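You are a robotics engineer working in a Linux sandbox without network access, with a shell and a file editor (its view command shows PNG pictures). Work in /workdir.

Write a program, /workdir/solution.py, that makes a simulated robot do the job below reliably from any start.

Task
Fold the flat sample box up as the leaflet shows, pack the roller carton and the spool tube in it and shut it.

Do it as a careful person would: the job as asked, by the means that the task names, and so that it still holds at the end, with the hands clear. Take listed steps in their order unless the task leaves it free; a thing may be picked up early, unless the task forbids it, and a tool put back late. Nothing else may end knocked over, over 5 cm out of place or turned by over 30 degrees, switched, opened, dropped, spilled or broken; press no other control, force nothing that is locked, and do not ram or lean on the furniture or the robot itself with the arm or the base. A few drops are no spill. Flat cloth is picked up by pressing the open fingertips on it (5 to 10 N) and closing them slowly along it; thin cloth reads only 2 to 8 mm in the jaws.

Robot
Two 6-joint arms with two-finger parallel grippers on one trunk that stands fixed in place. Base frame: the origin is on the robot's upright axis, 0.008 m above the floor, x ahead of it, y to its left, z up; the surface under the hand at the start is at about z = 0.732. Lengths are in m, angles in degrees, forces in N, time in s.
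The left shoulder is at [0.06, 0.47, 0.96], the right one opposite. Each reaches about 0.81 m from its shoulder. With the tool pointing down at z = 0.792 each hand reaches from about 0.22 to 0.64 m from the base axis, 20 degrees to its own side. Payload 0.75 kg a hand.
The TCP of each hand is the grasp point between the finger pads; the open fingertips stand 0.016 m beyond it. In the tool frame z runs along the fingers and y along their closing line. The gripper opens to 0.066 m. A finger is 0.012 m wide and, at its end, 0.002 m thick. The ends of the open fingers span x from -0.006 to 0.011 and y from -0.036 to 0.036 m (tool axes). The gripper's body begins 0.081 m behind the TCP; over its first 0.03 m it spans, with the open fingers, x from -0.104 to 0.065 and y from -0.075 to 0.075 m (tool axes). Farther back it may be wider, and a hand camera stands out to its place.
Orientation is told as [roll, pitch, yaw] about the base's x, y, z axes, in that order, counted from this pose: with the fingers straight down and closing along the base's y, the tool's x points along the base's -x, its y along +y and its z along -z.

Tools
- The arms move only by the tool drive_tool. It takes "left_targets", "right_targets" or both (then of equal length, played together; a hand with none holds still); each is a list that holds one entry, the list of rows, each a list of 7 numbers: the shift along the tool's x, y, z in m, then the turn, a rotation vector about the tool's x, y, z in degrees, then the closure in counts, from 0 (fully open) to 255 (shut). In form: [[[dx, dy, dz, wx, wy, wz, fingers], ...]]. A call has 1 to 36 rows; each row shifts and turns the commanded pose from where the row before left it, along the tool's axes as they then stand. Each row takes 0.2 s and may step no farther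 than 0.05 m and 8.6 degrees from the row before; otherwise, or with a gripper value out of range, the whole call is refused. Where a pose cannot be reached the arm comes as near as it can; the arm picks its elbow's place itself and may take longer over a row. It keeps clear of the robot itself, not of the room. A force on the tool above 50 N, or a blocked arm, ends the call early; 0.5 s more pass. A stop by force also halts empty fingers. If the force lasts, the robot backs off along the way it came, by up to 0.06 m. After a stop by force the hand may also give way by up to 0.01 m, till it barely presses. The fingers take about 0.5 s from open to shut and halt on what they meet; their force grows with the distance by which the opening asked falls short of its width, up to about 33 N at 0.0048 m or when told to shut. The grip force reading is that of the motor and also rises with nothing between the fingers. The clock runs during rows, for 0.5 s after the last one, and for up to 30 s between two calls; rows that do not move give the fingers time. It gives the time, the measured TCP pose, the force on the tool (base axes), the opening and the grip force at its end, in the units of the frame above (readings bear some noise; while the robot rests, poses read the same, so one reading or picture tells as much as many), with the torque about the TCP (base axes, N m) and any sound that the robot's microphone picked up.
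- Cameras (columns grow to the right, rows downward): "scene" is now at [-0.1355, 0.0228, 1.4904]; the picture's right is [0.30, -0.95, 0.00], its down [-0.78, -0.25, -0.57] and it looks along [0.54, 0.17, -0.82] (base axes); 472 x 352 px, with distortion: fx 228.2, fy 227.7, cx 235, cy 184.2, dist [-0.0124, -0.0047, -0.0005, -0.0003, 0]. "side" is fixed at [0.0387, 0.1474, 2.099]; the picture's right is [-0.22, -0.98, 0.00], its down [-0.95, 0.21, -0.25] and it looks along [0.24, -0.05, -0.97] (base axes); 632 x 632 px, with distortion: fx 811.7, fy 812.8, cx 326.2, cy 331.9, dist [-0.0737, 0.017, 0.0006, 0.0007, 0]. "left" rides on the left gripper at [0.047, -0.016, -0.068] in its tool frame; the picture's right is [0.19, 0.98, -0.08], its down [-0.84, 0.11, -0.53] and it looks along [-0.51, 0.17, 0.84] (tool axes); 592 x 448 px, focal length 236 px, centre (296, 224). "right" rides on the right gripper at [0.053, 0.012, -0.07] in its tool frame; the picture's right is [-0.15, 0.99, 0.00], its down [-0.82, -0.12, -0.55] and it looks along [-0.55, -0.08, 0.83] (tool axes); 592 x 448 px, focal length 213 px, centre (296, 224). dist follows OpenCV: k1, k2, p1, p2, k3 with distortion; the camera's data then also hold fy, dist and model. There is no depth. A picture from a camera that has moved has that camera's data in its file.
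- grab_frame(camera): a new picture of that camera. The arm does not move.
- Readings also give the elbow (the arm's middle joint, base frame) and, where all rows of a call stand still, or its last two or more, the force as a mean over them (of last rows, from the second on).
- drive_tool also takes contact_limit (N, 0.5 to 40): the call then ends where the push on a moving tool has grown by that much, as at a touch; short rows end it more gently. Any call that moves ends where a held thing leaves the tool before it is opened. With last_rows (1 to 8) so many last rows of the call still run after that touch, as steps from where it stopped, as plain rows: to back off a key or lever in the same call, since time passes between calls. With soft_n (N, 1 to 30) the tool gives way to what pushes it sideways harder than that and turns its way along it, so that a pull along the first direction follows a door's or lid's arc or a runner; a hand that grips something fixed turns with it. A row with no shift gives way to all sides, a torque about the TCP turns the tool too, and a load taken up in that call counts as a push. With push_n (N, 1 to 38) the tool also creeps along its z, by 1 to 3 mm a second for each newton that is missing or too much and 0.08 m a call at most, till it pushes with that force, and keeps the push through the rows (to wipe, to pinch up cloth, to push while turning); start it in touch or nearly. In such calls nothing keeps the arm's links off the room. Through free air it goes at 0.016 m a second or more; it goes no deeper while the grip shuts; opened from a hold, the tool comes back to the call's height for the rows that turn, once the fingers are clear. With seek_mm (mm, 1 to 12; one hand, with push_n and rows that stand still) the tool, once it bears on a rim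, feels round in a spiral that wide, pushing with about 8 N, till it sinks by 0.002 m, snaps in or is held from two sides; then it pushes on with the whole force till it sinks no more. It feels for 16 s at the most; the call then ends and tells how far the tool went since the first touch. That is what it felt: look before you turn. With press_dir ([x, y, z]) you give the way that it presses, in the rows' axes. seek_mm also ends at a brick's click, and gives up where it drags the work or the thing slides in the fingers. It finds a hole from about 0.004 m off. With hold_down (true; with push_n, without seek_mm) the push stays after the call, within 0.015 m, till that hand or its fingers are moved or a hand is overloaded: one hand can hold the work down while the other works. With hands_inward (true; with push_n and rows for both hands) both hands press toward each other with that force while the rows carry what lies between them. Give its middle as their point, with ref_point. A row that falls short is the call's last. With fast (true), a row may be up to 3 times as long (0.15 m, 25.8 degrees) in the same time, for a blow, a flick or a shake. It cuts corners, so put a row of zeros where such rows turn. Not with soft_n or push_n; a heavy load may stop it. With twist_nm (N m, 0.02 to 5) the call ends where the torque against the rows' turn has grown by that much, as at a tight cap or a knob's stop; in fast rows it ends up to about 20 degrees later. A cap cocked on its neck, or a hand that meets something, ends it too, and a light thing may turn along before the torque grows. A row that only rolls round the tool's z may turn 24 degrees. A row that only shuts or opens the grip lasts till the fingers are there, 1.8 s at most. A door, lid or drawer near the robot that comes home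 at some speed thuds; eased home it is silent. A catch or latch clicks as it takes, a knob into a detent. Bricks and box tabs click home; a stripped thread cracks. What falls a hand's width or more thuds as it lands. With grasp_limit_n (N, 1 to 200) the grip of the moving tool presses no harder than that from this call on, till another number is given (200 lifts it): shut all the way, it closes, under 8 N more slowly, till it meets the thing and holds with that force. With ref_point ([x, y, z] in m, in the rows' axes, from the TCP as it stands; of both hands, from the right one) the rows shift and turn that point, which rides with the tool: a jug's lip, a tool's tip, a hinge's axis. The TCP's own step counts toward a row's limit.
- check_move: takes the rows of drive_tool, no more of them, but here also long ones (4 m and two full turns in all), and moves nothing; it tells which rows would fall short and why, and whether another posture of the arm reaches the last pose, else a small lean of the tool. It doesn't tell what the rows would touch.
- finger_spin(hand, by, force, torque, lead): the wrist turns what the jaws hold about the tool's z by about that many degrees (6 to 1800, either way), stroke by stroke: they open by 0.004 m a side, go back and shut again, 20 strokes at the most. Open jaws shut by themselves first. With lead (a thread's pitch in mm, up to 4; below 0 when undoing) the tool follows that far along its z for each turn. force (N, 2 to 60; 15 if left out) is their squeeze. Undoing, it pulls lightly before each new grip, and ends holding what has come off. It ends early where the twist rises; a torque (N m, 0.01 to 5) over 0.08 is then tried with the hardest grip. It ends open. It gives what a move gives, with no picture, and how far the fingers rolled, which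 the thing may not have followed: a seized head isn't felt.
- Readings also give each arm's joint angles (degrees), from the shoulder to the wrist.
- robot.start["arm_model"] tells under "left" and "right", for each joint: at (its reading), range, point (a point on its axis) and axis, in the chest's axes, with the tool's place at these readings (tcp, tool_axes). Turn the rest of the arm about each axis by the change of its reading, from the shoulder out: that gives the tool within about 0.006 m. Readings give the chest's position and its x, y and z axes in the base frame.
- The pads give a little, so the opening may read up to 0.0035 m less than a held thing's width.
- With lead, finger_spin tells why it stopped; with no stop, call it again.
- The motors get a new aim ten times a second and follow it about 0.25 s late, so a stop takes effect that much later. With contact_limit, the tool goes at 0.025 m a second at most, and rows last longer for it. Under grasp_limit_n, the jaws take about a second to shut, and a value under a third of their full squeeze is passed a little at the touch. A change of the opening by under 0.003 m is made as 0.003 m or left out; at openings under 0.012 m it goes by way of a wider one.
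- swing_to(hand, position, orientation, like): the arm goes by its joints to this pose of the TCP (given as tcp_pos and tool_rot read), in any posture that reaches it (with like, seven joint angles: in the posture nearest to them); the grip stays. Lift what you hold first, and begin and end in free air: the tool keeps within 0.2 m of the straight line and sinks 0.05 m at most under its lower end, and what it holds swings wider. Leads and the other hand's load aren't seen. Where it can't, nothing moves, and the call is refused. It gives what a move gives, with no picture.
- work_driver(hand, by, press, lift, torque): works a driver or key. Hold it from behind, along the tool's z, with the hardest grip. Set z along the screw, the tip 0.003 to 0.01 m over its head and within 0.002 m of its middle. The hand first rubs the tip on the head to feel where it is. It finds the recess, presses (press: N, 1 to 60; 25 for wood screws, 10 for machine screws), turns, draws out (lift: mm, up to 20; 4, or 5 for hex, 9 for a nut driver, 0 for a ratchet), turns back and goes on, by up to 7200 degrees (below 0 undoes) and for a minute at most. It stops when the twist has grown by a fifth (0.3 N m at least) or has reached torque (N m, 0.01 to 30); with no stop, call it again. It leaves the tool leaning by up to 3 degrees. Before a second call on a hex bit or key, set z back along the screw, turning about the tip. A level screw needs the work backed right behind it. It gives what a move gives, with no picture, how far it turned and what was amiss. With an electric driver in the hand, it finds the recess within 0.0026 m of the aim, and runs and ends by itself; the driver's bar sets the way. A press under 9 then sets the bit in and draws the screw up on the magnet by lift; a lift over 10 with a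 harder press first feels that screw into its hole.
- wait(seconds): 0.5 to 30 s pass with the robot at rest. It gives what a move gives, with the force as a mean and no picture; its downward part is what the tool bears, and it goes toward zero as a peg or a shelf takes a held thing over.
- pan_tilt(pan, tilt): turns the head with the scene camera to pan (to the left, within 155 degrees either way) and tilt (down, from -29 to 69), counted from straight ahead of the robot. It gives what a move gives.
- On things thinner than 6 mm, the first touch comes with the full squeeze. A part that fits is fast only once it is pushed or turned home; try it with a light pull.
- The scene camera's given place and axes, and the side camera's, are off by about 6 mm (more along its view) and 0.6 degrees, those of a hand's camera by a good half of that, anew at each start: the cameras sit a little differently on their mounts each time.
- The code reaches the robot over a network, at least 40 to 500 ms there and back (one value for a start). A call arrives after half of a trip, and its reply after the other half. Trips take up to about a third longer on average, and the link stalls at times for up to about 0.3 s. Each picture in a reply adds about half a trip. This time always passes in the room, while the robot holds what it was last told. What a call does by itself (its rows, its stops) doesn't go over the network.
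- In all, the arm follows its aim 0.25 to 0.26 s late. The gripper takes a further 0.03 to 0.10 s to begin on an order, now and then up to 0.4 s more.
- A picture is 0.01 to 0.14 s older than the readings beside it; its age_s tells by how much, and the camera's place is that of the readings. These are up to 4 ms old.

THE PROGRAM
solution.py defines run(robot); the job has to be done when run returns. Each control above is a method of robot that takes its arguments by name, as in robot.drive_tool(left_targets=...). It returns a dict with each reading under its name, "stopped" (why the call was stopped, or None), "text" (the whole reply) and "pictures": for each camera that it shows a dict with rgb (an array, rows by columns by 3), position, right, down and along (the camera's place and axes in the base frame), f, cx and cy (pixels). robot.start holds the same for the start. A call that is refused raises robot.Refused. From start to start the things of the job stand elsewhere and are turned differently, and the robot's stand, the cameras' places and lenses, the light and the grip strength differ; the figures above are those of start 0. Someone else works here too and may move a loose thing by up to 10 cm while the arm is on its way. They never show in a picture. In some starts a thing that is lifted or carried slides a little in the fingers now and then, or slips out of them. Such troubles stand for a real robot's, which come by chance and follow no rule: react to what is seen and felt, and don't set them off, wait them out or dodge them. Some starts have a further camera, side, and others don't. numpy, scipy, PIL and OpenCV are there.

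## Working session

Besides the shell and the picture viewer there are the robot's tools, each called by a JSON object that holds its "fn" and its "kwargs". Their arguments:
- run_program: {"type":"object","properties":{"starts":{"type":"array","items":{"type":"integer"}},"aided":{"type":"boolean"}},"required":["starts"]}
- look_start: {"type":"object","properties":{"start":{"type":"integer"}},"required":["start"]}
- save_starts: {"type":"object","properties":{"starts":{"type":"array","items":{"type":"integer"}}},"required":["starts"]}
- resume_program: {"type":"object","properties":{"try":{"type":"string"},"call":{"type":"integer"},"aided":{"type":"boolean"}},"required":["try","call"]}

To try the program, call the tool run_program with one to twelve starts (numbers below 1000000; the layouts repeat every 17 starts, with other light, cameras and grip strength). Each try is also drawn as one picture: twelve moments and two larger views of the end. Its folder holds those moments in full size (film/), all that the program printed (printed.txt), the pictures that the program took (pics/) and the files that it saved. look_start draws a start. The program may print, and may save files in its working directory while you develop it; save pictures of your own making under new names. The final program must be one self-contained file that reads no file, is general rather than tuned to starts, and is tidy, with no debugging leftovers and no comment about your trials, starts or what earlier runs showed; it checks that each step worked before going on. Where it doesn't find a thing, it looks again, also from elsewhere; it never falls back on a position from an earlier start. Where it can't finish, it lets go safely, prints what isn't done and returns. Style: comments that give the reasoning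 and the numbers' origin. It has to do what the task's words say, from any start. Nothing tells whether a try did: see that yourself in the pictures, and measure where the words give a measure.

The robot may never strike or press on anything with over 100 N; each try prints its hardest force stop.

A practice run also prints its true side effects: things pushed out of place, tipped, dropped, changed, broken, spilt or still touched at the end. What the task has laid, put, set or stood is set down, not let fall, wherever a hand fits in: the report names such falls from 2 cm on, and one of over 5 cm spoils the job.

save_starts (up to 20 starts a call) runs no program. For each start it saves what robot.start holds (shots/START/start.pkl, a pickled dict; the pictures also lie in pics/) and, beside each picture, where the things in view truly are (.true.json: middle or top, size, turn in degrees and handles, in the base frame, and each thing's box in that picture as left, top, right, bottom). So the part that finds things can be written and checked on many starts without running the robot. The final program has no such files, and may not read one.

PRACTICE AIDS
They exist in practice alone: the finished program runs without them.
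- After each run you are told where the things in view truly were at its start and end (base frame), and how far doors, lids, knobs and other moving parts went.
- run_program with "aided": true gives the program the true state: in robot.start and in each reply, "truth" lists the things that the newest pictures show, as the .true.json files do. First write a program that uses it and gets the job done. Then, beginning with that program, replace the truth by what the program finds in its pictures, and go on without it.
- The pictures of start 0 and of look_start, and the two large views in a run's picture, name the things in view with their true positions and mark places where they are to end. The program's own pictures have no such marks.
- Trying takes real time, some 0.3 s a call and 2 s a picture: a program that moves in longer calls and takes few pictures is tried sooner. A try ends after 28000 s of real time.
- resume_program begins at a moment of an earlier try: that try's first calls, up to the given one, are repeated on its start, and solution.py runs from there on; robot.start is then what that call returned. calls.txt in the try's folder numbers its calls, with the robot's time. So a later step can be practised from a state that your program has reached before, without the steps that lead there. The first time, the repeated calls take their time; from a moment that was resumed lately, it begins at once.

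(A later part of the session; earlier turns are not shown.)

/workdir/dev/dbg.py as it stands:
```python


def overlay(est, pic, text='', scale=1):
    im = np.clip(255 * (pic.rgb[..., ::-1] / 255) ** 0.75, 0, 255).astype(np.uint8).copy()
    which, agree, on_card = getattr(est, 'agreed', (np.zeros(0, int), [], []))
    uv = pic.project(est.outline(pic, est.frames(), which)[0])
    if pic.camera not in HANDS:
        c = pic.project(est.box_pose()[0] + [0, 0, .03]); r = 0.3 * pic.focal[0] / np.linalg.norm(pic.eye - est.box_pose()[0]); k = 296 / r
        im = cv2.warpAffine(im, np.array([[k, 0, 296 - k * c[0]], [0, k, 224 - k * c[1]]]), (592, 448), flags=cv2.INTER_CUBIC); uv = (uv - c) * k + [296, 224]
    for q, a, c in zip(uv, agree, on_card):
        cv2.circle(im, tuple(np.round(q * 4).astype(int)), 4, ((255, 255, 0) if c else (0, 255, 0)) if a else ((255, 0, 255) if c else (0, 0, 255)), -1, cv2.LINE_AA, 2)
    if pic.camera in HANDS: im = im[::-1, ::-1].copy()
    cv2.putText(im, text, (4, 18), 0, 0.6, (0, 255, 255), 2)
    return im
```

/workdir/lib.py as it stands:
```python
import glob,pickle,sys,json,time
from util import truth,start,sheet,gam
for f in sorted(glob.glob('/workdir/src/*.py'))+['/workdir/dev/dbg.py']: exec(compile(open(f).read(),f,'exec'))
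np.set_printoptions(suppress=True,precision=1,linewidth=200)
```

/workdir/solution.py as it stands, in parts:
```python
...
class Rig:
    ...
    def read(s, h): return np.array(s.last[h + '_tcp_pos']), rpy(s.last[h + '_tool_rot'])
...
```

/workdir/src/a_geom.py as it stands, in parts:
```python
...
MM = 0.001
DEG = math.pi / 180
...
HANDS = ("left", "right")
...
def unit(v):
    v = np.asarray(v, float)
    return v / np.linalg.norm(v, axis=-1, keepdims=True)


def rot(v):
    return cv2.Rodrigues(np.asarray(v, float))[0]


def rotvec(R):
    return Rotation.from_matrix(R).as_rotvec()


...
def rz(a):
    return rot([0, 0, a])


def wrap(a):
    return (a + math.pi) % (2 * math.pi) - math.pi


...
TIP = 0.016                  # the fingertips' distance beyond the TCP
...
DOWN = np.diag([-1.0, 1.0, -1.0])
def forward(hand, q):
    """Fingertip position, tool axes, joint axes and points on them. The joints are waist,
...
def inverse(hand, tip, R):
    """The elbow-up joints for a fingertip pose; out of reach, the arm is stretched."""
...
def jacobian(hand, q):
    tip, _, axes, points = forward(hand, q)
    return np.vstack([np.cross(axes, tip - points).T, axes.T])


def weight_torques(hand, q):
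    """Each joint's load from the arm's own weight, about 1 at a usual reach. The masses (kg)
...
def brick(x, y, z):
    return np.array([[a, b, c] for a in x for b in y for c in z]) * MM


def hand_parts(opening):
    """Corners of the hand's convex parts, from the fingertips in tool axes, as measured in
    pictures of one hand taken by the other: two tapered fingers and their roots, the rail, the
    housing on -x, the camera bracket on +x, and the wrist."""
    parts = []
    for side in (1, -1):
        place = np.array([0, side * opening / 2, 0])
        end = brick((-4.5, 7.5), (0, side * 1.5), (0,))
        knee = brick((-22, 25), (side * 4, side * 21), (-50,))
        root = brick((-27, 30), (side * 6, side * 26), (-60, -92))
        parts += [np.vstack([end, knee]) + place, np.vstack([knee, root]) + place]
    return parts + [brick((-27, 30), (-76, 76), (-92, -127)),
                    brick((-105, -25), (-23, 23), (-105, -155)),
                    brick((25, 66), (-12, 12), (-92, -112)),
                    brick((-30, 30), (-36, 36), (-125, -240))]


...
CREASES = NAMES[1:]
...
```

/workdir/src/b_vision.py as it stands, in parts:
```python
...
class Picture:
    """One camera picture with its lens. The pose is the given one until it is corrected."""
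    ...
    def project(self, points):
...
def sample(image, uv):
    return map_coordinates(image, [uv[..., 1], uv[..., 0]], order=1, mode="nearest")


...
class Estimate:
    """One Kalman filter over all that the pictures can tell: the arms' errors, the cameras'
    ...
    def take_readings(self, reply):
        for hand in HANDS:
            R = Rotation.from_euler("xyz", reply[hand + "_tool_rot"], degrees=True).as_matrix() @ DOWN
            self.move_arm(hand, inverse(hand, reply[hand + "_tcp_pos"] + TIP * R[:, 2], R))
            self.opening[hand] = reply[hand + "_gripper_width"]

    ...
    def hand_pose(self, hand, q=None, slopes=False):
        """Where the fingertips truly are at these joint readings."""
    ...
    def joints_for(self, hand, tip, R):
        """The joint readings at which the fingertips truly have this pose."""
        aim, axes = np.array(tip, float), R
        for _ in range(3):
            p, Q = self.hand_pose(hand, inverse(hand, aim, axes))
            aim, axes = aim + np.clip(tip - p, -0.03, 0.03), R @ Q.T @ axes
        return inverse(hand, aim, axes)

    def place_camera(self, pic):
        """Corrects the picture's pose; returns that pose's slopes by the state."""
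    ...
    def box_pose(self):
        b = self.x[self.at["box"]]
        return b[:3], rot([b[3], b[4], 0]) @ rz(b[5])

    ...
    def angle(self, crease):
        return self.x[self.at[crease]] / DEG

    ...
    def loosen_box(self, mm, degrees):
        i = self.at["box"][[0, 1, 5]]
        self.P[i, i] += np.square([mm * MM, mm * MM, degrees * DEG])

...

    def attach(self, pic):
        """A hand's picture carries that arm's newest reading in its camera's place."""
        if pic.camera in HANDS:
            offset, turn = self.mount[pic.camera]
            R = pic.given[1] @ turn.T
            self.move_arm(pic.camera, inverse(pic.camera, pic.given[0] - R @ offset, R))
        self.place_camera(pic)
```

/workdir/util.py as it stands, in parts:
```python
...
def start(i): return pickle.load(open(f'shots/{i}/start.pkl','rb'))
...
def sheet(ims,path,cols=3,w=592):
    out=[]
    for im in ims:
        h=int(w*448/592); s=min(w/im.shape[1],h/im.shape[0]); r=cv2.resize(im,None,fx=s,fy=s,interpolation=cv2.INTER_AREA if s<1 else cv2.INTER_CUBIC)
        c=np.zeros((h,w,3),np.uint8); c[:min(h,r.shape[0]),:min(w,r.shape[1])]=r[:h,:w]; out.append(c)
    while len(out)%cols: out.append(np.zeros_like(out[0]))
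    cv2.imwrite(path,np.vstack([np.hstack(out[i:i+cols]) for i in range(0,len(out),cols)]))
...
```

```bash
cd /workdir; python3 - <<'E'
import re
s=open('src/a_geom.py').read()
s=s.replace('''def hand_parts(opening):''','''def finger_end(side, opening):
    """The corners of a finger's last 30 mm, fitted to its outline in the hands' own cameras."""
    corners = np.vstack([brick((-1.8, 8.6), (0, side * 1.3), (0,)),
                         brick((-10.3, 15), (side * 2.2, side * 13.9), (-30,))])
    return corners + [0, side * opening / 2, 0]


def hand_parts(opening):''')
s=s.replace('''        end = brick((-4.5, 7.5), (0, side * 1.5), (0,))
        knee = brick((-22, 25), (side * 4, side * 21), (-50,))
        root = brick((-27, 30), (side * 6, side * 26), (-60, -92))
        parts += [np.vstack([end, knee]) + place, np.vstack([knee, root]) + place]''','''        knee = brick((-17, 23), (side * 3.5, side * 21), (-50,)) + place
        root = brick((-24, 30), (side * 5, side * 24), (-58, -92)) + place
        parts += [np.vstack([finger_end(side, opening), knee]), np.vstack([knee, root])]''')
open('src/a_geom.py','w').write(s)
s=open('src/b_vision.py').read()
s=s.replace('''    def attach(self, pic):''','''    def fit_fingers(self, pic):
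        """The open fingers' outline in their own camera tells how that sits on its bracket."""
        i = self.at[pic.camera]
        offset, turn = self.mount[pic.camera]
        share = np.linspace(0.12, 0.88, 8)[:, None]
        ends = [finger_end(side, self.opening[pic.camera]) for side in (1, -1)]
        rims = [(e[a] + share * (e[b] - e[a]), e[b] - e[a], e.mean(0))
                for e in ends for a, b in ((0, 2), (0, 4), (3, 7))]
        p, along, middle = (np.vstack([np.broadcast_to(r[k], (8, 3)) for r in rims]) for k in range(3))

        def seen(m, points):
            pic.eye, pic.axes = offset + turn @ m[:3], turn @ rot(m[3:])
            return pic.project(points)
        uv = seen(self.x[i], p)
        normal = unit((seen(self.x[i], p + 0.01 * along) - uv)[:, ::-1] * [1, -1])
        normal *= np.sign(((uv - seen(self.x[i], middle)) * normal).sum(1))[:, None]
        red = np.log(pic.rgb[..., 0] + 10)

        def step_up(at, n):
            return sample(red, at + 1.5 * n) - sample(red, at - 1.5 * n)
        # The bracket may be 10 mm off, which is many pixels this near: search before fitting.
        tries = np.random.default_rng(0).multivariate_normal(self.x[i], 1.5 * self.P[np.ix_(i, i)], 3000)
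        m = max(tries, key=lambda m: np.clip(step_up(seen(m, p), 2 * normal), 0, 0.5).sum())
        for reach in (6, 3, 2):
            uv, steps = seen(m, p), np.arange(-reach, reach, 0.1)
            rise = step_up(uv[:, None] + steps[:, None] * normal[:, None], normal[:, None])
            rise *= sample(pic.rgb[..., 0], uv[:, None] + steps[:, None] * normal[:, None]) + 10
            miss = steps[rise.argmax(1)]
            w = (rise.max(1) > 25) / (1 + (2 * miss / reach) ** 2) ** 2 / 1.5 ** 2
            J = np.zeros((len(p), len(self.x)))
            J[:, i] = np.array([((seen(m + 1e-5 * e, p) - uv) * normal).sum(1) / 1e-5 for e in np.eye(6)]).T
            P = np.linalg.inv(np.linalg.inv(self.P) + (J.T * w) @ J)
            x = self.x + P @ J.T @ (w * (miss + J[:, i] @ (m - self.x[i])))
            m = x[i]
        good = ((rise.max(1) > 25) & (abs(miss) < 1.2)).reshape(2, -1).mean(1).min() > 0.6
        if good:
            self.x, self.P = x, (P + P.T) / 2
        self.place_camera(pic)
        return good

    def attach(self, pic):''')
open('src/b_vision.py','w').write(s)
E
cat > src/c_motion.py <<'E'


# ---------------------------------------------------------------- moving

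OPEN, SHUT = 0.066, 0.0


class Pose:
    """Where a hand's fingertips are to be, their opening (None: as before), and the force in N
    with which they are to bear on what they touch."""

    def __init__(self, tip, axes, opening=None, push=(0, 0, 0)):
        self.tip, self.axes = np.array(tip, float), axes
        self.opening, self.push = opening, np.array(push, float)

    def but(self, shift=(0, 0, 0), opening=None, push=(0, 0, 0)):
        return Pose(self.tip + shift, self.axes, self.opening if opening is None else opening, push)

    def toward(self, other, share):
        return Pose(self.tip + share * (other.tip - self.tip),
                    self.axes @ rot(share * rotvec(self.axes.T @ other.axes)),
                    self.opening + share * (other.opening - self.opening),
                    self.push + share * (other.push - self.push))


class Arm:
    """Turns wanted joint angles into commands. A joint with friction stays behind its command
    by a fixed angle, on the side that it came from, so the command is given that much lead."""

    LAG = np.array([0.08, 0.8, 0.36, 0.1, 0.25, 0.15]) * DEG      # from readings against commands
    STIFFNESS = np.array([100, 200, 200, 20, 37, 10.0])           # N m per radian

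    def __init__(self, hand, q, pose):
        self.hand, self.aim, self.wanted, self.command = hand, pose, q, q
        self.way, self.sag = np.zeros(6), np.array([0, 0.3, -0.1, 0, 0, 0]) * DEG

    def row(self, q, pose):
        """The drive row that leads to these joint readings."""
        self.way = np.clip(self.way + wrap(q - self.wanted) / (0.1 * DEG), -1, 1)
        press = jacobian(self.hand, q)[:3].T @ pose.push / self.STIFFNESS
        p0, R0 = forward(self.hand, self.command)[:2]
        self.aim, self.wanted = pose, q
        self.command = q - self.sag + self.LAG * self.way + press
        p1, R1 = forward(self.hand, self.command)[:2]
        shift = (p1 - TIP * R1[:, 2]) - (p0 - TIP * R0[:, 2])
        counts = round(255 * (1 - min(max(pose.opening / OPEN, 0), 1)))
        return [*map(float, shift @ R0), *map(float, rotvec(R0.T @ R1) / DEG), counts]


class Rig:
    """The robot together with the estimate: moves in true coordinates and takes pictures."""

    def __init__(self, robot):
        self.robot, self.reply = robot, robot.start
        self.est = Estimate(robot.start)
        self.arms = {h: Arm(h, self.est.joints[h], Pose(*self.est.hand_pose(h), OPEN)) for h in HANDS}

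    def call(self, tool, **arguments):
        reply = getattr(self.robot, tool)(**arguments)
        if "left_tcp_pos" in reply:
            self.reply = reply
            self.est.take_readings(reply)
        return reply

    def aim(self, hand):
        return self.arms[hand].aim

    def tip(self, hand):
        return self.est.hand_pose(hand)[0]

    def swing(self, hand, pose):
        """Goes by the joints, which also makes the commanded pose known exactly."""
        arm = self.arms[hand]
        q = self.est.joints_for(hand, pose.tip, pose.axes)
        tip, R = forward(hand, q)[:2]
        s = 1 if hand == "right" else -1
        like = np.array([s * q[0], q[1], 0, q[2], s * q[3], q[4], s * q[5]]) / DEG + [0, -11.3, 0, 11.3, 0, 0, 0]
        self.call("swing_to", hand=hand, position=(tip - TIP * R[:, 2]).tolist(), like=like.tolist(),
                  orientation=Rotation.from_matrix(R @ DOWN).as_euler("xyz", degrees=True).tolist())
        arm.aim, arm.wanted, arm.command = pose.but(opening=arm.aim.opening), q, q

    def move(self, speed=0.1, rest=0, **paths):
        """Leads each named hand through its poses (one, or a list), the hands in step, at this
        speed in m/s; then rests for so many rows."""
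        options = {k: paths.pop(k) for k in list(paths) if k not in HANDS}
        paths = {h: p if isinstance(p, list) else [p] for h, p in paths.items()}
        steps = {h: [] for h in paths}
        now = {h: self.aim(h) for h in paths}
        for k in range(max(map(len, paths.values()))):
            goal = {h: p[min(k, len(p) - 1)] for h, p in paths.items()}
            goal = {h: Pose(g.tip, g.axes, now[h].opening if g.opening is None else g.opening, g.push)
                    for h, g in goal.items()}
            count = math.ceil(max(max(np.linalg.norm(goal[h].tip - now[h].tip) / (0.2 * speed),
                                      np.linalg.norm(rotvec(now[h].axes.T @ goal[h].axes))
                                      / min(5.5 * DEG, speed * 2), 0.5) for h in paths))
            for h in paths:
                steps[h] += [now[h].toward(goal[h], (i + 1) / count) for i in range(count)]
            now = goal
        steps = {h: s + s[-1:] * rest for h, s in steps.items()}
        total = len(next(iter(steps.values())))
        for first in range(0, total, 36):
            rows = {h + "_targets": [[self.arms[h].row(self.est.joints_for(h, p.tip, p.axes), p)
                                      for p in s[first:first + 36]]] for h, s in steps.items()}
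            reply = self.call("drive_tool", **rows, **options)
            if reply["stopped"]:
                for h in paths:
                    arm = self.arms[h]
                    arm.wanted = arm.command = self.est.joints[h]
                    arm.aim = Pose(*self.est.hand_pose(h), arm.aim.opening)
                return False
        return True

    def settle(self, *hands, within=1.0 * MM, tries=3):
        """In free air: takes out what the readings show to be left between aim and hand."""
        for _ in range(tries):
            off = [h for h in hands if np.linalg.norm(self.tip(h) - self.aim(h).tip) > within]
            if not off:
                break
            for h in off:
                arm, q = self.arms[h], self.est.joints[h]
                arm.sag += np.clip(0.6 * wrap(q - arm.wanted), -DEG, DEG)
                arm.wanted = q
            self.move(rest=1, **{h: self.aim(h) for h in off})

    def picture(self, camera):
        pic = Picture(camera, self.call("grab_frame", camera=camera)["pictures"][camera])
        self.est.attach(pic)
        return pic
E
cat >> dev/dbg.py <<'E'


import pickle, os, sys, traceback
class Dev:
    log = []; calls = 0; out = None; n = 0; keys = None
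def say(*a):
    if Dev.out is None: Dev.out = open('out.txt', 'w')
    print(*a, file=Dev.out, flush=True)
def f1(v, k=1): return '[' + ' '.join('%.1f' % (x * k) for x in v) + ']'
SHORT = {'left side': 'side+', 'right side': 'side-', 'left front ear': 'front ear+', 'right front ear': 'front ear-', 'left back ear': 'back ear+', 'right back ear': 'back ear-', 'front wall': 'front', 'wall top': 'top', 'inner wall': 'inner', 'back wall': 'back', 'lid': 'lid', 'lid flap': 'flap', 'left lid wing': 'wing+', 'right lid wing': 'wing-'}
def true_angles(r): return {SHORT[t['name'][16:]]: t['now'] for t in r.get('truth', []) if 'now' in t}
def truth_line(r):
    b = [t for t in r.get('truth', []) if t['name'] == 'flat sample box']
    a = ' '.join('%s=%.0f' % (k.replace('ront ear', 'e').replace('ack ear', 'e'), v) for k, v in sorted(true_angles(r).items()) if abs(v) >= 1)
    return ('box %s %.0f t%.0f ' % (f1(b[0]['centre'], 1000).replace('.0', ''), (b[0]['yaw'] + 360) % 360 - 180, b[0]['tilt']) if b else '') + a
if 'Rig' in globals():
    _call = Rig.call
    def call(self, tool, **kw):
        r = _call(self, tool, **kw); Dev.calls += 1
        Dev.log.append((Dev.calls, tool, {h: (a.command.copy(), a.wanted.copy(), a.way.copy()) for h, a in self.arms.items()}, r, pickle.dumps(self.est.__dict__) if tool == 'grab_frame' else None))
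        if tool in ('drive_tool', 'swing_to', 'wait'):
            s = '%d %s t%.0f' % (Dev.calls, tool[:2], r['t'])
            for h in HANDS:
                if h + '_targets' in kw or kw.get('hand') == h:
                    o, R = self.est.box_pose()
                    s += ' %s b%s e%s F%s w%.1f' % (h[0].upper(), f1((self.tip(h) - o) @ R, 1000), f1((self.tip(h) - self.aim(h).tip) @ R, 1000), f1(r.get(h + '_mean force', r[h + '_force']) @ R), r[h + '_gripper_width'] * 1000)
            ex = {k: v for k, v in r.items() if v and not k.startswith(('left_', 'right_', 'left joints', 'right joints', 'chest', 'head')) and k not in ('t', 'text', 'truth', 'pictures')}
            tl = truth_line(r)
            say(s, tl if tl != Dev.keys else '', ex or ''); Dev.keys = tl
        return r
    Rig.call = call
    _fit = Estimate.fit
    def fit(self, pic, *a, **k):
        f = _fit(self, pic, *a, **k)
        if Dev.calls:
            b = self.x[self.at['box']]
            say('   fit', pic.camera, '%.2f' % f, f1(b[:3], 1000), '%.1f' % (b[5] / DEG), ' '.join('%s=%.0f' % (c.replace('ront ear', 'e').replace('ack ear', 'e'), self.angle(c)) for c in sorted(CREASES) if abs(self.angle(c)) > 1))
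            cv2.imwrite('o%03d_%s.jpg' % (Dev.calls, pic.camera), overlay(self, pic, '%d %s' % (Dev.calls, pic.camera)))
        return f
    Estimate.fit = fit
def pack(o):
    if type(o).__name__ in CLASSES: return ('@', type(o).__name__, pack({k: v for k, v in o.__dict__.items() if k != 'robot'}))
    if isinstance(o, dict): return {k: pack(v) for k, v in o.items()}
    if isinstance(o, list): return [pack(v) for v in o]
    return o
def unpack(o):
    if isinstance(o, tuple) and len(o) == 3 and isinstance(o[0], str) and o[0] == '@':
        x = object.__new__(globals()[o[1]]); x.__dict__.update(unpack(o[2])); return x
    if isinstance(o, dict): return {k: unpack(v) for k, v in o.items()}
    if isinstance(o, list): return [unpack(v) for v in o]
    return o
CLASSES = ('Rig', 'Arm', 'Pose', 'Estimate', 'Item', 'Bench')
def key_of(r): return '%s_%s' % ('_'.join('%.3f' % v for v in r['left_tcp_pos'] + r['right_tcp_pos']), r['t'])
def checkpoint(rig, name):
    r = rig.call('wait', seconds=0.5)
    os.makedirs('/workdir/ck', exist_ok=True)
    pickle.dump((np.array(r['left_tcp_pos'] + r['right_tcp_pos'] + [r['t'] / 1000]), Dev.calls, name, pack(rig)), open('/workdir/ck/%s_%d.pkl' % (os.path.basename(os.getcwd()), Dev.calls), 'wb'))
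    say('CHECKPOINT', name, os.path.basename(os.getcwd()), Dev.calls)
def restore(robot):
    import glob
    r = robot.start
    if r['t'] == 0: return Rig(robot), None
    k = np.array(r['left_tcp_pos'] + r['right_tcp_pos'] + [r['t'] / 1000])
    best = min((pickle.load(open(f, 'rb')) for f in sorted(glob.glob('/workdir/ck/*.pkl'))[::-1]), key=lambda c: np.linalg.norm(c[0] - k))
    rig = unpack(best[3]); rig.robot = robot; Dev.calls = best[1]; say('restored', best[1], best[2], np.linalg.norm(best[0] - k))
    return rig, best[2]
def snap(rig, *cams):
    for c in cams:
        pic = rig.picture(c); rig.est.agreed = (np.zeros(0, int), [], [])
        cv2.imwrite('o%03d_%s.jpg' % (Dev.calls, c), overlay(rig.est, pic, '%d %s' % (Dev.calls, c)))
def run(robot):
    rig, at = restore(robot)
    try: experiment(rig, at)
    except Exception: say(traceback.format_exc()); print('EXC')
    finally: pickle.dump(Dev.log, open('log.pkl', 'wb'))
E
cat > mk.sh <<'E'
#!/bin/bash
cd /workdir; cat src/*.py dev/dbg.py dev/$1.py > solution.py; python3 -m py_compile solution.py
E
chmod +x mk.sh; cat > show.py <<'E'
import sys,glob,cv2
from util import sheet
d=sorted(glob.glob('/workdir/runs/'+(sys.argv[1] if len(sys.argv)>1 and sys.argv[1]!='-' else '')+'*'))[-1]
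fs=sorted(glob.glob(d+'/o*.jpg'))
if len(sys.argv)>2:
    sel=[]
    for a in sys.argv[2:]:
        lo,hi=(list(map(int,a.split('-')))*2)[:2]; sel+=[f for f in fs if lo<=int(f.split('/o')[-1].split('_')[0])<=hi]
    fs=sel
n=len(fs); print(d,n); sheet([cv2.imread(f) for f in fs],'/workdir/v/a.png',*((n,592) if n<3 else (2,592) if n==4 else (3,480) if n<=9 else (4,400)))
E
cat > dev/e3.py <<'E'
def tool(yaw=0, lean=0, toward=0):
    """fingers lean by `lean` deg toward azimuth `toward`; yaw as in tool_rot"""
    return rot(lean * DEG * np.array([math.sin(toward * DEG), -math.cos(toward * DEG), 0])) @ rz(yaw * DEG) @ DOWN
def park(h): return Pose([0.33, 0.36 if h == 'left' else -0.36, 0.95], tool())
def calibrate(rig):
    est = rig.est
    b = [t for t in rig.robot.start['truth'] if t['name'] == 'flat sample box'][0]
    est.x[est.at['box']] = [*b['centre'], 0, 0, wrap((b['yaw'] - 180) * DEG)]
    for h in HANDS: rig.swing(h, park(h))
    est.fit(rig.picture('scene')); est.fit(rig.picture('side'))
    for h, s in (('right', -1), ('left', 1)):
        done = False
        for p, R in (([0.38, 0.05 * s, 0.93], tool(-30 * s)), ([0.43, 0.0, 0.83], tool(-80 * s, 25, -70 * s)), ([0.40, 0.0, 0.84], tool(20 * s, 45, -60 * s)), ([0.42, 0.1 * s, 0.86], tool(-120 * s, 20, -90 * s)), ([0.33, 0.02 * s, 0.85], tool(30 * s, 0))):
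            rig.move(0.15, rest=2, **{h: Pose(p, R)}); pic = rig.picture(h)
            if not done: done = est.fit_fingers(pic); say('fingers', done, f1(est.x[est.at[h]][:3], 1000))
            est.fit(pic)
        say('mount', f1(est.x[est.at[h]][:3], 1000))
        rig.move(0.2, **{h: park(h)})
def experiment(rig, at):
    est = rig.est
    if at is None: calibrate(rig); checkpoint(rig, 'cal')
    o, B = est.box_pose(); h = 'right'
    P = Pose(o + B @ [-0.03, -0.06, 0.0015], tool(90), OPEN)
    rig.move(right=[P.but([0, 0, .05]), P.but([0, 0, .015])], rest=1); rig.settle(h); est.fit(rig.picture(h)); rig.settle(h)
    for z in (6, 3, 0, -3, -6, -10, -15): rig.move(0.02, right=P.but([0, 0, z * MM]), rest=3)
    est.fit(rig.picture(h))
    for d in ([5, 0], [10, 0], [0, 0], [-10, 0], [0, 0], [0, 5], [0, 10], [0, 20], [0, 0]): rig.move(0.02, right=P.but([d[0] * MM, d[1] * MM, -15 * MM]), rest=3)
    rig.move(0.02, right=P.but([0, 0, -4 * MM]), rest=3)
    rig.move(0.04, right=P.but([-.05, 0, -4 * MM]), rest=3)
    rig.move(0.04, right=Pose(P.tip + [-.1, 0, -4 * MM], tool(70)), rest=3)
    rig.move(0.04, right=Pose(P.tip + [-.1, 0, -4 * MM], tool(90)), rest=3)
    rig.move(0.04, right=Pose(P.tip + [-.1, 0, 40 * MM], tool(90)), rest=3)
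    for w in (50, 30, 20, 10, 5, 0): rig.move(right=rig.aim(h).but(opening=w * MM), rest=3)
E
./mk.sh e3
```

```text
(no output)
```

{"fn": "run_program", "kwargs": {"starts": [15], "aided": true}}

```text
start 15: the program ran to its end; ended at 126 s after 63 calls; force stops 0; side effects: none; picture: runs/005_start15/film.png
truly, at the start (base frame, m): flat sample box middle [0.48, 0.018, 0.751], turned -177.0 degrees; roller carton middle [0.578, 0.303, 0.759], turned -54.0 degrees; flat sample box inside top [0.48, 0.016, 0.752], turned -177.0 degrees; spool tube middle [0.332, 0.272, 0.76], turned -32.0 degrees; flat sample box right side middle [0.369, 0.012, 0.751], turned to 0.0 degrees (shut 90.0, open 0.0); flat sample box right back ear middle [0.375, -0.086, 0.751], turned to 0.0 degrees (shut 90.0, open 0.0); flat sample box right front ear middle [0.364, 0.112, 0.751], turned to -0.0 degrees (shut 90.0, open 0.0); flat sample box back wall middle [0.485, -0.081, 0.751], turned to -0.0 degrees (shut 90.0, open 0.0); flat sample box right lid wing middle [0.39, -0.182, 0.751], turned to 0.0 degrees (shut 90.0, open 0.0); flat sample box inner wall middle [0.472, 0.17, 0.751], turned to 0.0 degrees (shut 90.0, open 0.0); flat sample box front wall middle [0.475, 0.116, 0.751], turned to -0.0 degrees (shut 90.0, open 0.0); flat sample box wall top middle [0.473, 0.143, 0.751], turned to -0.0 degrees (shut 90.0, open 0.0); flat sample box lid middle [0.49, -0.173, 0.751], turned to 0.0 degrees (shut 90.0, open 0.0); flat sample box left side middle [0.59, 0.023, 0.751], turned to 0.0 degrees (shut 90.0, open 0.0); flat sample box left back ear middle [0.595, -0.074, 0.751], turned to 0.0 degrees (shut 90.0, open 0.0); flat sample box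 left front ear middle [0.585, 0.123, 0.751], turned to -0.0 degrees (shut 90.0, open 0.0)
truly, at the end (base frame, m): flat sample box middle [0.425, 0.019, 0.751], turned 178.0 degrees; roller carton middle [0.578, 0.303, 0.759], turned -54.0 degrees; flat sample box inside top [0.425, 0.018, 0.752], turned 178.0 degrees; spool tube middle [0.332, 0.272, 0.76], turned -32.0 degrees; flat sample box right back ear middle [0.312, -0.075, 0.751], turned to 0.0 degrees (shut 90.0, open 0.0); flat sample box right side middle [0.314, 0.023, 0.751], turned to -0.0 degrees (shut 90.0, open 0.0); flat sample box back wall middle [0.422, -0.079, 0.751], turned to -0.0 degrees (shut 90.0, open 0.0); flat sample box right lid wing middle [0.319, -0.172, 0.751], turned to 0.0 degrees (shut 90.0, open 0.0); flat sample box lid middle [0.419, -0.172, 0.751], turned to 0.0 degrees (shut 90.0, open 0.0); flat sample box right front ear middle [0.317, 0.123, 0.751], turned to 0.0 degrees (shut 90.0, open 0.0); flat sample box front wall middle [0.428, 0.118, 0.751], turned to 0.0 degrees (shut 90.0, open 0.0); flat sample box left back ear middle [0.532, -0.082, 0.751], turned to 0.0 degrees (shut 90.0, open 0.0); flat sample box left side middle [0.535, 0.016, 0.751], turned to 0.0 degrees (shut 90.0, open 0.0); flat sample box wall top middle [0.429, 0.145, 0.751], turned to -0.0 degrees (shut 90.0, open 0.0); flat sample box left lid wing middle [0.519, -0.178, 0.751], turned to 0.0 degrees (shut 90.0, open 0.0); flat sample box lid flap middle [0.416, -0.26, 0.751], turned to 0.0 degrees (shut 90.0, open 0.0)
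truly, parts that move: flat sample box right side turns from 90 (shut) to 0 (open) degrees: 0 at the start, 0 to 0 on the way, -0 at the end; flat sample box right back ear turns from 90 (shut) to 0 (open) degrees: 0 at the start, 0 to 0 on the way, 0 at the end; flat sample box right front ear turns from 90 (shut) to 0 (open) degrees: -0 at the start, -0 to -0 on the way, 0 at the end; flat sample box back wall turns from 90 (shut) to 0 (open) degrees: -0 at the start, -0 to -0 on the way, -0 at the end; flat sample box right lid wing turns from 90 (shut) to 0 (open) degrees: 0 at the start, 0 to 0 on the way, 0 at the end; flat sample box inner wall turns from 90 (shut) to 0 (open) degrees: 0 at the start, 0 to 0 on the way, -0 at the end; flat sample box front wall turns from 90 (shut) to 0 (open) degrees: -0 at the start, -0 to -0 on the way, 0 at the end; flat sample box wall top turns from 90 (shut) to 0 (open) degrees: -0 at the start, -0 to -0 on the way, -0 at the end
```

```bash
cd /workdir; cat $(ls -d runs/* | tail -1)/out.txt
```

```text
1 sw t2 L b[-132.8 350.4 193.1] e[-105.6 38.6 -44.1] F[2.5 -1.6 0.1] w65.9 box [480 18 751] 3 t0  
2 sw t4 R b[-170.7 -369.0 193.5] e[-39.3 -330.5 -44.0] F[3.4 1.7 0.0] w65.9  
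   fit scene 0.91 [470.5 24.7 751.7] 3.2 
   fit side 0.84 [468.7 16.8 752.5] 2.9 
5 dr t8 R b[-94.2 -65.1 166.5] e[-2.3 -2.9 -11.0] F[-3.8 -4.2 -1.0] w65.9  
fingers True [-2.5 0.2 -2.6]
   fit right 0.90 [472.6 17.1 752.3] 3.0 
7 dr t12 R b[-47.7 -19.5 65.3] e[-4.3 -4.6 -12.4] F[-0.4 -0.2 1.6] w65.9  
   fit right 0.78 [472.6 16.8 752.4] 3.0 
9 dr t17 R b[-75.7 -17.2 75.1] e[-2.4 -4.2 -12.5] F[3.3 2.9 -2.6] w65.9  
   fit right 0.81 [473.3 16.5 752.4] 3.0 
11 dr t24 R b[-63.0 -117.1 97.5] e[-3.6 -3.6 -10.1] F[0.7 0.0 -2.3] w65.9  
   fit right 0.88 [473.0 16.7 751.8] 3.0 
13 dr t31 R b[-147.0 -34.4 87.6] e[-2.3 -5.3 -10.6] F[-3.2 -4.9 0.2] w65.9  
   fit right 0.95 [473.1 17.3 751.5] 3.0 
mount [-3.1 0.3 -2.6]
15 dr t34 R b[-164.9 -369.9 198.1] e[-2.5 -0.5 -0.4] F[3.5 0.7 -1.2] w65.9  
16 dr t37 L b[-92.1 39.3 167.5] e[-0.8 1.8 -11.0] F[-2.6 3.8 -0.5] w65.9  
fingers True [-0.4 1.9 5.5]
   fit left 0.89 [474.8 17.0 751.6] 2.9 
18 dr t41 L b[-47.7 -9.5 63.7] e[-2.2 5.2 -14.7] F[0.1 -0.3 1.3] w65.9  
   fit left 0.94 [475.6 16.9 750.5] 2.9 
20 dr t46 L b[-78.4 -8.8 77.3] e[-2.0 4.4 -12.2] F[2.5 -3.1 -2.6] w65.9  
   fit left 0.87 [476.2 16.8 750.5] 2.8 
22 dr t53 L b[-55.0 89.0 99.8] e[-2.9 3.2 -9.7] F[0.7 -0.3 -2.7] w65.9  
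   fit left 0.96 [476.5 16.6 750.4] 2.8 
24 dr t60 L b[-148.5 14.3 89.0] e[-2.4 3.8 -10.6] F[-2.1 4.2 0.1] w65.9  
   fit left 0.82 [476.6 16.5 750.2] 2.8 
mount [-0.3 2.2 5.5]
26 dr t63 L b[-133.6 350.4 197.2] e[-3.9 0.2 -2.6] F[3.2 -1.8 -0.8] w65.9  
27 wa t64  
CHECKPOINT cal 005_start15 27
28 dr t69 R b[-34.3 -62.8 5.2] e[-4.3 -2.8 -11.3] F[1.5 1.7 1.5] w65.9  
29 dr t70 R b[-33.5 -63.3 4.9] e[-3.5 -3.3 -11.6] F[4.2 4.3 -3.1] w65.9  
30 dr t71 R b[-32.1 -61.5 11.7] e[-2.1 -1.5 -4.8] F[2.9 2.0 -2.4] w65.9  
31 dr t72 R b[-29.8 -59.4 16.5] e[0.2 0.6 -0.0] F[2.9 2.2 -2.1] w65.9  
   fit right 0.74 [476.2 16.2 750.5] 2.8 
33 dr t74 R b[-29.4 -59.4 15.2] e[0.2 0.3 -1.0] F[6.8 6.4 -1.7] w65.9  
34 dr t75 R b[-29.4 -60.0 18.2] e[0.2 -0.3 2.0] F[-2.2 -1.9 0.0] w65.9  
35 dr t76 R b[-29.3 -59.6 18.3] e[0.3 0.1 2.1] F[-5.7 -4.3 0.9] w65.9  
36 dr t78 R b[-27.7 -58.6 9.4] e[2.0 1.1 2.2] F[-0.9 -1.2 1.1] w65.9  
37 dr t79 R b[-28.3 -58.9 6.7] e[1.3 0.8 2.5] F[0.8 0.5 1.3] w65.9  
38 dr t80 R b[-27.9 -58.4 4.8] e[1.7 1.3 3.6] F[0.8 1.1 1.6] w65.9  
39 dr t82 R b[-28.7 -59.4 1.2] e[0.9 0.3 3.0] F[-0.2 0.1 1.3] w65.9  
40 dr t83 R b[-28.3 -58.9 1.2] e[1.3 0.9 6.0] F[-0.7 -0.6 5.9] w65.9  
41 dr t85 R b[-28.0 -58.4 1.1] e[1.6 1.3 9.9] F[-5.2 -5.5 10.2] w65.9  
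42 dr t87 R b[-26.9 -57.2 1.2] e[2.7 2.5 15.0] F[-2.8 -2.9 17.0] w65.9 box [481 20 751] 3 t0  
   fit right 0.75 [476.4 16.3 750.3] 2.8 
44 dr t89 R b[-23.8 -54.0 1.2] e[1.1 6.1 14.7] F[-6.2 -5.3 10.7] w65.9 box [485 23 751] 3 t0  
45 dr t90 R b[-20.9 -52.6 0.9] e[-1.0 7.7 14.4] F[-6.6 -5.1 10.8] w65.9 box [488 25 751] 3 t0  
46 dr t92 R b[-23.6 -55.5 1.4] e[6.3 4.4 14.9] F[6.1 6.2 5.6] w65.9 box [486 22 751] 3 t0  
47 dr t94 R b[-30.8 -58.6 1.5] e[9.1 0.8 15.0] F[6.4 4.7 5.5] w65.9 box [479 19 751] 3 t0  
48 dr t96 R b[-27.9 -55.0 1.0] e[2.0 4.9 14.5] F[-6.0 -5.2 10.6] w65.9 box [481 22 751] 3 t0  
49 dr t98 R b[-25.7 -52.8 1.1] e[3.9 2.0 14.7] F[-5.6 -5.8 10.1] w65.9 box [483 25 751] 3 t0  
50 dr t99 R b[-23.2 -49.5 1.0] e[6.1 0.3 14.5] F[-3.9 -4.6 10.3] w65.9 box [486 28 751] 3 t0  
51 dr t101 R b[-20.5 -41.4 1.2] e[8.4 -1.5 14.8] F[-5.0 -6.5 10.6] w65.9 box [488 36 751] 2 t0  
52 dr t104 R b[-26.6 -50.9 1.5] e[3.2 9.0 15.0] F[5.6 6.4 5.5] w65.9 box [482 27 751] 3 t0  
53 dr t105 R b[-29.0 -58.6 1.1] e[0.9 1.3 3.6] F[5.0 4.9 -1.3] w65.9 box [480 21 751] 3 t0  
54 dr t108 R b[-77.1 -57.1 1.1] e[2.7 0.3 3.6] F[5.3 5.5 -1.0] w65.9 box [448 19 751] 2 t0  
55 dr t111 R b[-127.3 -54.9 1.0] e[2.5 0.1 3.5] F[3.9 4.7 -2.1] w65.9 box [425 20 751] -2 t0  
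56 dr t113 R b[-128.9 -53.5 1.2] e[0.8 1.5 3.7] F[2.7 3.5 -1.7] w65.9 box [425 19 751] -2 t0  
57 dr t116 R b[-129.8 -55.3 42.1] e[-0.0 -0.3 0.6] F[0.3 0.3 -2.4] w65.9  
58 dr t117 R b[-129.5 -54.8 46.0] e[0.2 0.2 4.6] F[-0.4 -0.3 -1.8] w49.9  
59 dr t119 R b[-129.5 -54.8 46.1] e[0.2 0.2 4.7] F[-0.4 -0.6 -2.0] w30.0  
60 dr t120 R b[-129.4 -54.7 46.2] e[0.3 0.3 4.8] F[-0.5 -0.9 -2.1] w19.9  
61 dr t122 R b[-129.4 -54.7 46.3] e[0.3 0.3 4.9] F[-0.5 -0.5 -2.2] w10.1  
62 dr t124 R b[-129.4 -54.6 46.3] e[0.3 0.4 4.9] F[0.5 0.4 -1.9] w5.9  
63 dr t126 R b[-129.4 -54.6 46.3] e[0.3 0.4 4.9] F[0.8 0.8 -2.2] w0.0  
```

```bash
cd /workdir; cat > t13.py <<'E'
from lib import *
np.set_printoptions(precision=2)
L=pickle.load(open(sys.argv[1]+'/log.pkl','rb'))
for h in HANDS:
    prev=None
    for n,tool,arms,r,_ in L:
        if 'left_tcp_pos' not in r: continue
        c,w,way=arms[h]
        if prev is not None and abs(prev-c).max()>1e-6 and not 39<=n<=56 and n<60:
            R=Rotation.from_euler('xyz',r[h+'_tool_rot'],degrees=True).as_matrix()@DOWN; q=inverse(h,r[h+'_tcp_pos']+TIP*R[:,2],R)
            print(n,h[0],(q-c)/DEG,np.round(way).astype(int),weight_torques(h,q)[1:])
        prev=c
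E
python3 t13.py runs/005_start15
```

```text
2 l [ 0.01  0.87  0.35  0.1  -0.1   0.18] [0 0 0 0 0 0] [ 0.65  1.19 -0.04  0.07  0.  ]
16 l [ 0.07  0.42  0.74  0.13 -0.41 -0.16] [-1  1 -1  0  1  1] [ 1.47  1.27 -0.04  0.07  0.01]
18 l [-0.02  0.6   0.04  0.46  0.24 -0.27] [ 1  1  1 -1 -1  1] [1.51 1.25 0.16 0.34 0.02]
20 l [ 0.04  1.97  0.07  0.94 -0.05 -1.03] [-1 -1  1 -1 -1 -1] [ 1.32  1.13  0.01  0.34 -0.33]
22 l [ 0.11  1.98  0.52  0.01  0.08 -0.48] [-1 -1 -1  1  1  1] [1.32 1.17 0.29 0.1  0.06]
24 l [ 0.05  0.26  0.98  0.22 -0.31 -0.09] [-1  1 -1 -1  1 -1] [ 1.47  1.18 -0.08 -0.04  0.02]
26 l [-0.41  0.76  0.39  0.13 -0.46 -0.51] [ 1 -1  1 -1  1  1] [ 0.64  1.2  -0.02  0.07 -0.  ]
5 r [-0.13  0.    1.49  0.1  -0.72  0.19] [ 1  1 -1  0  1 -1] [ 1.47  1.27  0.04  0.07 -0.  ]
7 r [ 0.11  0.23  0.27 -0.31  0.39  0.35] [-1  1  1  1 -1 -1] [ 1.51  1.26 -0.18  0.36 -0.02]
9 r [-0.23  2.07  0.01  1.22  0.32 -1.59] [ 1 -1  1  1 -1  1] [1.32 1.13 0.01 0.33 0.34]
11 r [-0.16  1.88  0.79  0.1  -0.06  0.18] [ 1 -1 -1 -1  1 -1] [ 1.32  1.18 -0.3   0.12 -0.07]
13 r [-0.16  0.24  1.02 -0.21 -0.24 -0.3 ] [ 1  1 -1  1  1  1] [ 1.46  1.19  0.06 -0.01 -0.01]
15 r [ 0.21  1.05 -0.28 -0.1   0.29  0.45] [-1 -1  1  0  1 -1] [ 0.65  1.21 -0.    0.09  0.02]
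28 r [ 0.02  0.6  -0.41 -0.02  0.51  0.22] [ 1  1  1  1 -1 -1] [ 1.66  1.22 -0.1   0.06  0.02]
29 r [ 0.1   2.66  0.08 -0.09  0.16  0.23] [ 0 -1  1  0 -1 -1] [ 1.66  1.22 -0.1   0.06  0.02]
30 r [ 0.18  2.69  0.75 -0.2  -0.12  0.18] [ 0 -1 -1  1  1 -1] [ 1.66  1.23 -0.1   0.07  0.02]
31 r [ 0.25  2.84  0.08 -0.25  0.52  0.12] [-1 -1 -1  1  0 -1] [ 1.66  1.24 -0.1   0.08  0.01]
33 r [ 0.25  2.54  0.12 -0.07 -0.05  0.15] [-1 -1  1  0 -1 -1] [ 1.66  1.23 -0.1   0.09  0.01]
34 r [ 0.22  1.08  0.97 -0.16 -0.41  0.07] [-1  0 -1  1  1 -1] [ 1.66  1.24 -0.1   0.08  0.01]
35 r [ 0.11  0.68  0.62  0.07 -0.06 -0.1 ] [-1  1 -1  1  1  0] [ 1.66  1.24 -0.11  0.08  0.01]
36 r [ 0.09  0.66 -0.    0.   -0.06 -0.04] [-1  1  1  1 -1  0] [ 1.66  1.23 -0.1   0.09  0.01]
37 r [0.11 0.58 0.04 0.01 0.04 0.06] [-1  1  1  1 -1  0] [ 1.66  1.23 -0.1   0.09  0.01]
38 r [ 0.11  0.51 -0.05  0.01  0.06  0.06] [-1  1  1  1 -1  0] [ 1.66  1.23 -0.1   0.09  0.01]
57 r [ 0.05  2.32  0.83 -0.1  -0.24  0.13] [ 1 -1 -1  1  1 -1] [ 1.46  1.15 -0.08  0.09  0.01]
58 r [ 0.04  1.89  0.8  -0.07 -0.    0.13] [ 1 -1 -1  1  1 -1] [ 1.46  1.16 -0.08  0.09  0.01]
59 r [ 0.04  1.88  0.8  -0.07  0.01  0.13] [ 1 -1 -1  1  1 -1] [ 1.46  1.16 -0.08  0.09  0.01]
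```

```bash
cd /workdir; python3 - <<'E'
s=open('src/c_motion.py').read()
a=s.index('    LAG = '); b=s.index('        p1, R1 = forward')
s=s[:a]+'''    # From readings against commands: the droop and the friction both grow with a joint's load.
    DROOP = np.array([0, 0.87, 0.35, 0.3, 0.3, 0]) * DEG
    LAG = np.array([0.06, 0, 0, 0.1, 0.22, 0.12]) * DEG
    LAG_BY_LOAD = np.array([0, 0.55, 0.35, 0, 0, 0]) * DEG
    STIFFNESS = np.array([130, 450, 400, 40, 100, 20.0])          # N m a radian, from pressing

    def __init__(self, hand, q, pose):
        self.hand, self.aim, self.wanted, self.command = hand, pose, q, q
        self.way, self.sag = np.zeros(6), np.zeros(6)

    def row(self, q, pose):
        """The drive row that leads to these joint readings."""
        step = wrap(q - self.wanted)
        self.way = np.clip(self.way + step / (0.1 * DEG), -1, 1)
        self.sag *= math.exp(-np.linalg.norm(step) / (200 * DEG))
        press = jacobian(self.hand, q)[:3].T @ pose.push / self.STIFFNESS
        load = weight_torques(self.hand, q)
        p0, R0 = forward(self.hand, self.command)[:2]
        self.aim, self.wanted = pose, q
        self.command = (q - self.DROOP * load - self.sag + press
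                        + (self.LAG + self.LAG_BY_LOAD * abs(load)) * self.way)
'''+s[b:]
s=s.replace('''        arm.aim, arm.wanted, arm.command = pose.but(opening=arm.aim.opening), q, q''','''        arm.way = np.sign(wrap(q - arm.wanted))
        arm.aim, arm.wanted, arm.command = pose.but(opening=arm.aim.opening), q, q''')
open('src/c_motion.py','w').write(s)
s=open('dev/e3.py').read(); open('dev/dbg.py','a').write(s[:s.index('def experiment')])
E
cat > dev/e4.py <<'E'
def at_box(rig, p, R, opening=None, finger=0, push=(0, 0, 0)):
    o, B = rig.est.box_pose(); R = B @ R
    return Pose(o + B @ (np.array(p) * MM) - R @ [3.4 * MM, finger * (opening or 0) / 2, 0], R, opening, B @ np.array(push, float))
def look(rig, *cams):
    for c in cams: rig.est.fit(rig.picture(c))
def experiment(rig, at):
    est = rig.est
    if at == 'cal':
        for h in HANDS: rig.arms[h].sag[:] = 0
        o, B = est.box_pose()
        P = at_box(rig, [0, -60, 1.5], tool(90), OPEN)
        rig.move(right=[P.but([0, 0, .05]), P.but([0, 0, .012])])
        rig.move(0.03, right=[P, P.but(push=[0, 0, -8])], rest=1)
        d = np.r_[[0.38, 0] - o[:2], 0]
        rig.move(0.06, right=P.but(d, push=[0, 0, -8]), rest=1)
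        rig.move(right=[P.but(d + [0, 0, .01]), P.but(d + [0, 0, .12])], rest=2)
        est.x[est.at['box'][:3]] += d; est.loosen_box(15, 4); look(rig, 'scene', 'right')
        checkpoint(rig, 'placed')
    H = at_box(rig, [0, -20, 1.5], tool(90, 35, 90), OPEN)
    rig.move(right=H.but([0, 0, .012]), rest=2)
    rig.move(0.03, right=[H, H.but(push=[0, 0, -12])], rest=1)
    T = tool(0, 55, -90)
    def S(y, z, **k): return at_box(rig, [0, y, z], T, OPEN, 1, **k)
    rig.move(left=[S(185, 60), S(185, 10)], rest=2); est.loosen_box(1, .3); look(rig, 'left', 'right')
    rig.move(0.03, left=[S(183, -1), S(183, -1, push=[0, 0, -2])], rest=1)
    rig.move(0.02, left=[S(174, -1, push=[0, 0, -2]), S(174, -1, push=[0, -3, -1])], rest=1); snap(rig, 'left')
    def arc(a, r=95): return S(74 + r * math.cos(a * DEG), r * math.sin(a * DEG))
    for a in (2, 4, 8): rig.move(0.02, left=arc(a), rest=1)
    snap(rig, 'left')
    now = 8
    for top, back in ((30, 5), (60, 20), (90, 40), (115, 55)):
        rig.move(0.06, left=[arc(a, 85) for a in np.linspace(now, top, 6)], rest=1); snap(rig, 'scene')
        rig.move(0.06, left=[arc(a, 85) for a in np.linspace(top, back, 5)], rest=1); now = back
    snap(rig, 'left', 'right', 'side')
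    for t in (5, 20, 30): rig.call('wait', seconds=t)
E
./mk.sh e4; cat > o.sh <<'E'
#!/bin/bash
cd /workdir; cat $(ls -d runs/${1}* | tail -1)/out.txt | cut -c1-${2:-260}
E
chmod +x o.sh
```

```text
(no output)
```

{"fn": "resume_program", "kwargs": {"try": "005_start15", "call": 27, "aided": true}}

```text
start 15: the program ran to its end; ended at 174 s after 37 calls; force stops 0; side effects: sample box is still touched; picture: runs/006_start15/film.png
truly, at the start (base frame, m): flat sample box middle [0.48, 0.018, 0.751], turned -177.0 degrees; roller carton middle [0.578, 0.303, 0.759], turned -54.0 degrees; flat sample box inside top [0.48, 0.016, 0.752], turned -177.0 degrees; spool tube middle [0.332, 0.272, 0.76], turned -32.0 degrees; flat sample box right side middle [0.369, 0.012, 0.751], turned to 0.0 degrees (shut 90.0, open 0.0); flat sample box right back ear middle [0.375, -0.086, 0.751], turned to 0.0 degrees (shut 90.0, open 0.0); flat sample box right front ear middle [0.364, 0.112, 0.751], turned to -0.0 degrees (shut 90.0, open 0.0); flat sample box back wall middle [0.485, -0.081, 0.751], turned to -0.0 degrees (shut 90.0, open 0.0); flat sample box right lid wing middle [0.39, -0.182, 0.751], turned to 0.0 degrees (shut 90.0, open 0.0); flat sample box inner wall middle [0.472, 0.17, 0.751], turned to 0.0 degrees (shut 90.0, open 0.0); flat sample box front wall middle [0.475, 0.116, 0.751], turned to -0.0 degrees (shut 90.0, open 0.0); flat sample box wall top middle [0.473, 0.143, 0.751], turned to -0.0 degrees (shut 90.0, open 0.0); flat sample box lid middle [0.49, -0.173, 0.751], turned to 0.0 degrees (shut 90.0, open 0.0); flat sample box left side middle [0.59, 0.023, 0.751], turned to 0.0 degrees (shut 90.0, open 0.0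); flat sample box left back ear middle [0.595, -0.074, 0.751], turned to 0.0 degrees (shut 90.0, open 0.0); flat sample box left front ear middle [0.585, 0.123, 0.751], turned to -0.0 degrees (shut 90.0, open 0.0)
truly, at the end (base frame, m): flat sample box middle [0.397, 0.001, 0.751], turned -178.0 degrees; roller carton middle [0.578, 0.303, 0.759], turned -54.0 degrees; flat sample box inside top [0.397, -0.001, 0.752], turned -178.0 degrees; spool tube middle [0.33, 0.268, 0.76], turned -28.0 degrees; flat sample box back wall middle [0.4, -0.098, 0.751], turned to 0.0 degrees (shut 90.0, open 0.0); flat sample box wall top middle [0.392, 0.126, 0.751], turned to 0.0 degrees (shut 90.0, open 0.0); flat sample box front wall middle [0.393, 0.099, 0.751], turned to -0.0 degrees (shut 90.0, open 0.0); flat sample box inner wall middle [0.391, 0.153, 0.751], turned to -0.0 degrees (shut 90.0, open 0.0); flat sample box right side middle [0.286, -0.004, 0.751], turned to 0.0 degrees (shut 90.0, open 0.0); flat sample box left side middle [0.507, 0.005, 0.751], turned to 0.0 degrees (shut 90.0, open 0.0); flat sample box right back ear middle [0.29, -0.101, 0.751], turned to 0.0 degrees (shut 90.0, open 0.0); flat sample box left back ear middle [0.511, -0.093, 0.751], turned to 0.0 degrees (shut 90.0, open 0.0); flat sample box left front ear middle [0.503, 0.105, 0.751], turned to -0.0 degrees (shut 90.0, open 0.0); flat sample box right front ear middle [0.282, 0.096, 0.751], turned to -0.0 degrees (shut 90.0, open 0.0); flat sample box lid middle [0.404, -0.19, 0.751], turned to -0.0 degrees (shut 90.0, open 0.0); flat sample box right lid wing middle [0.304, -0.197, 0.751], turned to 0.0 degrees (shut 90.0, open 0.0)
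truly, parts that move: flat sample box right side turns from 90 (shut) to 0 (open) degrees: 0 at the start, 0 to 0 on the way, 0 at the end; flat sample box right back ear turns from 90 (shut) to 0 (open) degrees: 0 at the start, 0 to 0 on the way, 0 at the end; flat sample box right front ear turns from 90 (shut) to 0 (open) degrees: -0 at the start, -0 to -0 on the way, -0 at the end; flat sample box back wall turns from 90 (shut) to 0 (open) degrees: -0 at the start, -0 to -0 on the way, 0 at the end; flat sample box right lid wing turns from 90 (shut) to 0 (open) degrees: 0 at the start, 0 to 0 on the way, 0 at the end; flat sample box inner wall turns from 90 (shut) to 0 (open) degrees: 0 at the start, 0 to 0 on the way, -0 at the end; flat sample box front wall turns from 90 (shut) to 0 (open) degrees: -0 at the start, -0 to -0 on the way, -0 at the end; flat sample box wall top turns from 90 (shut) to 0 (open) degrees: -0 at the start, -0 to -0 on the way, 0 at the end
```

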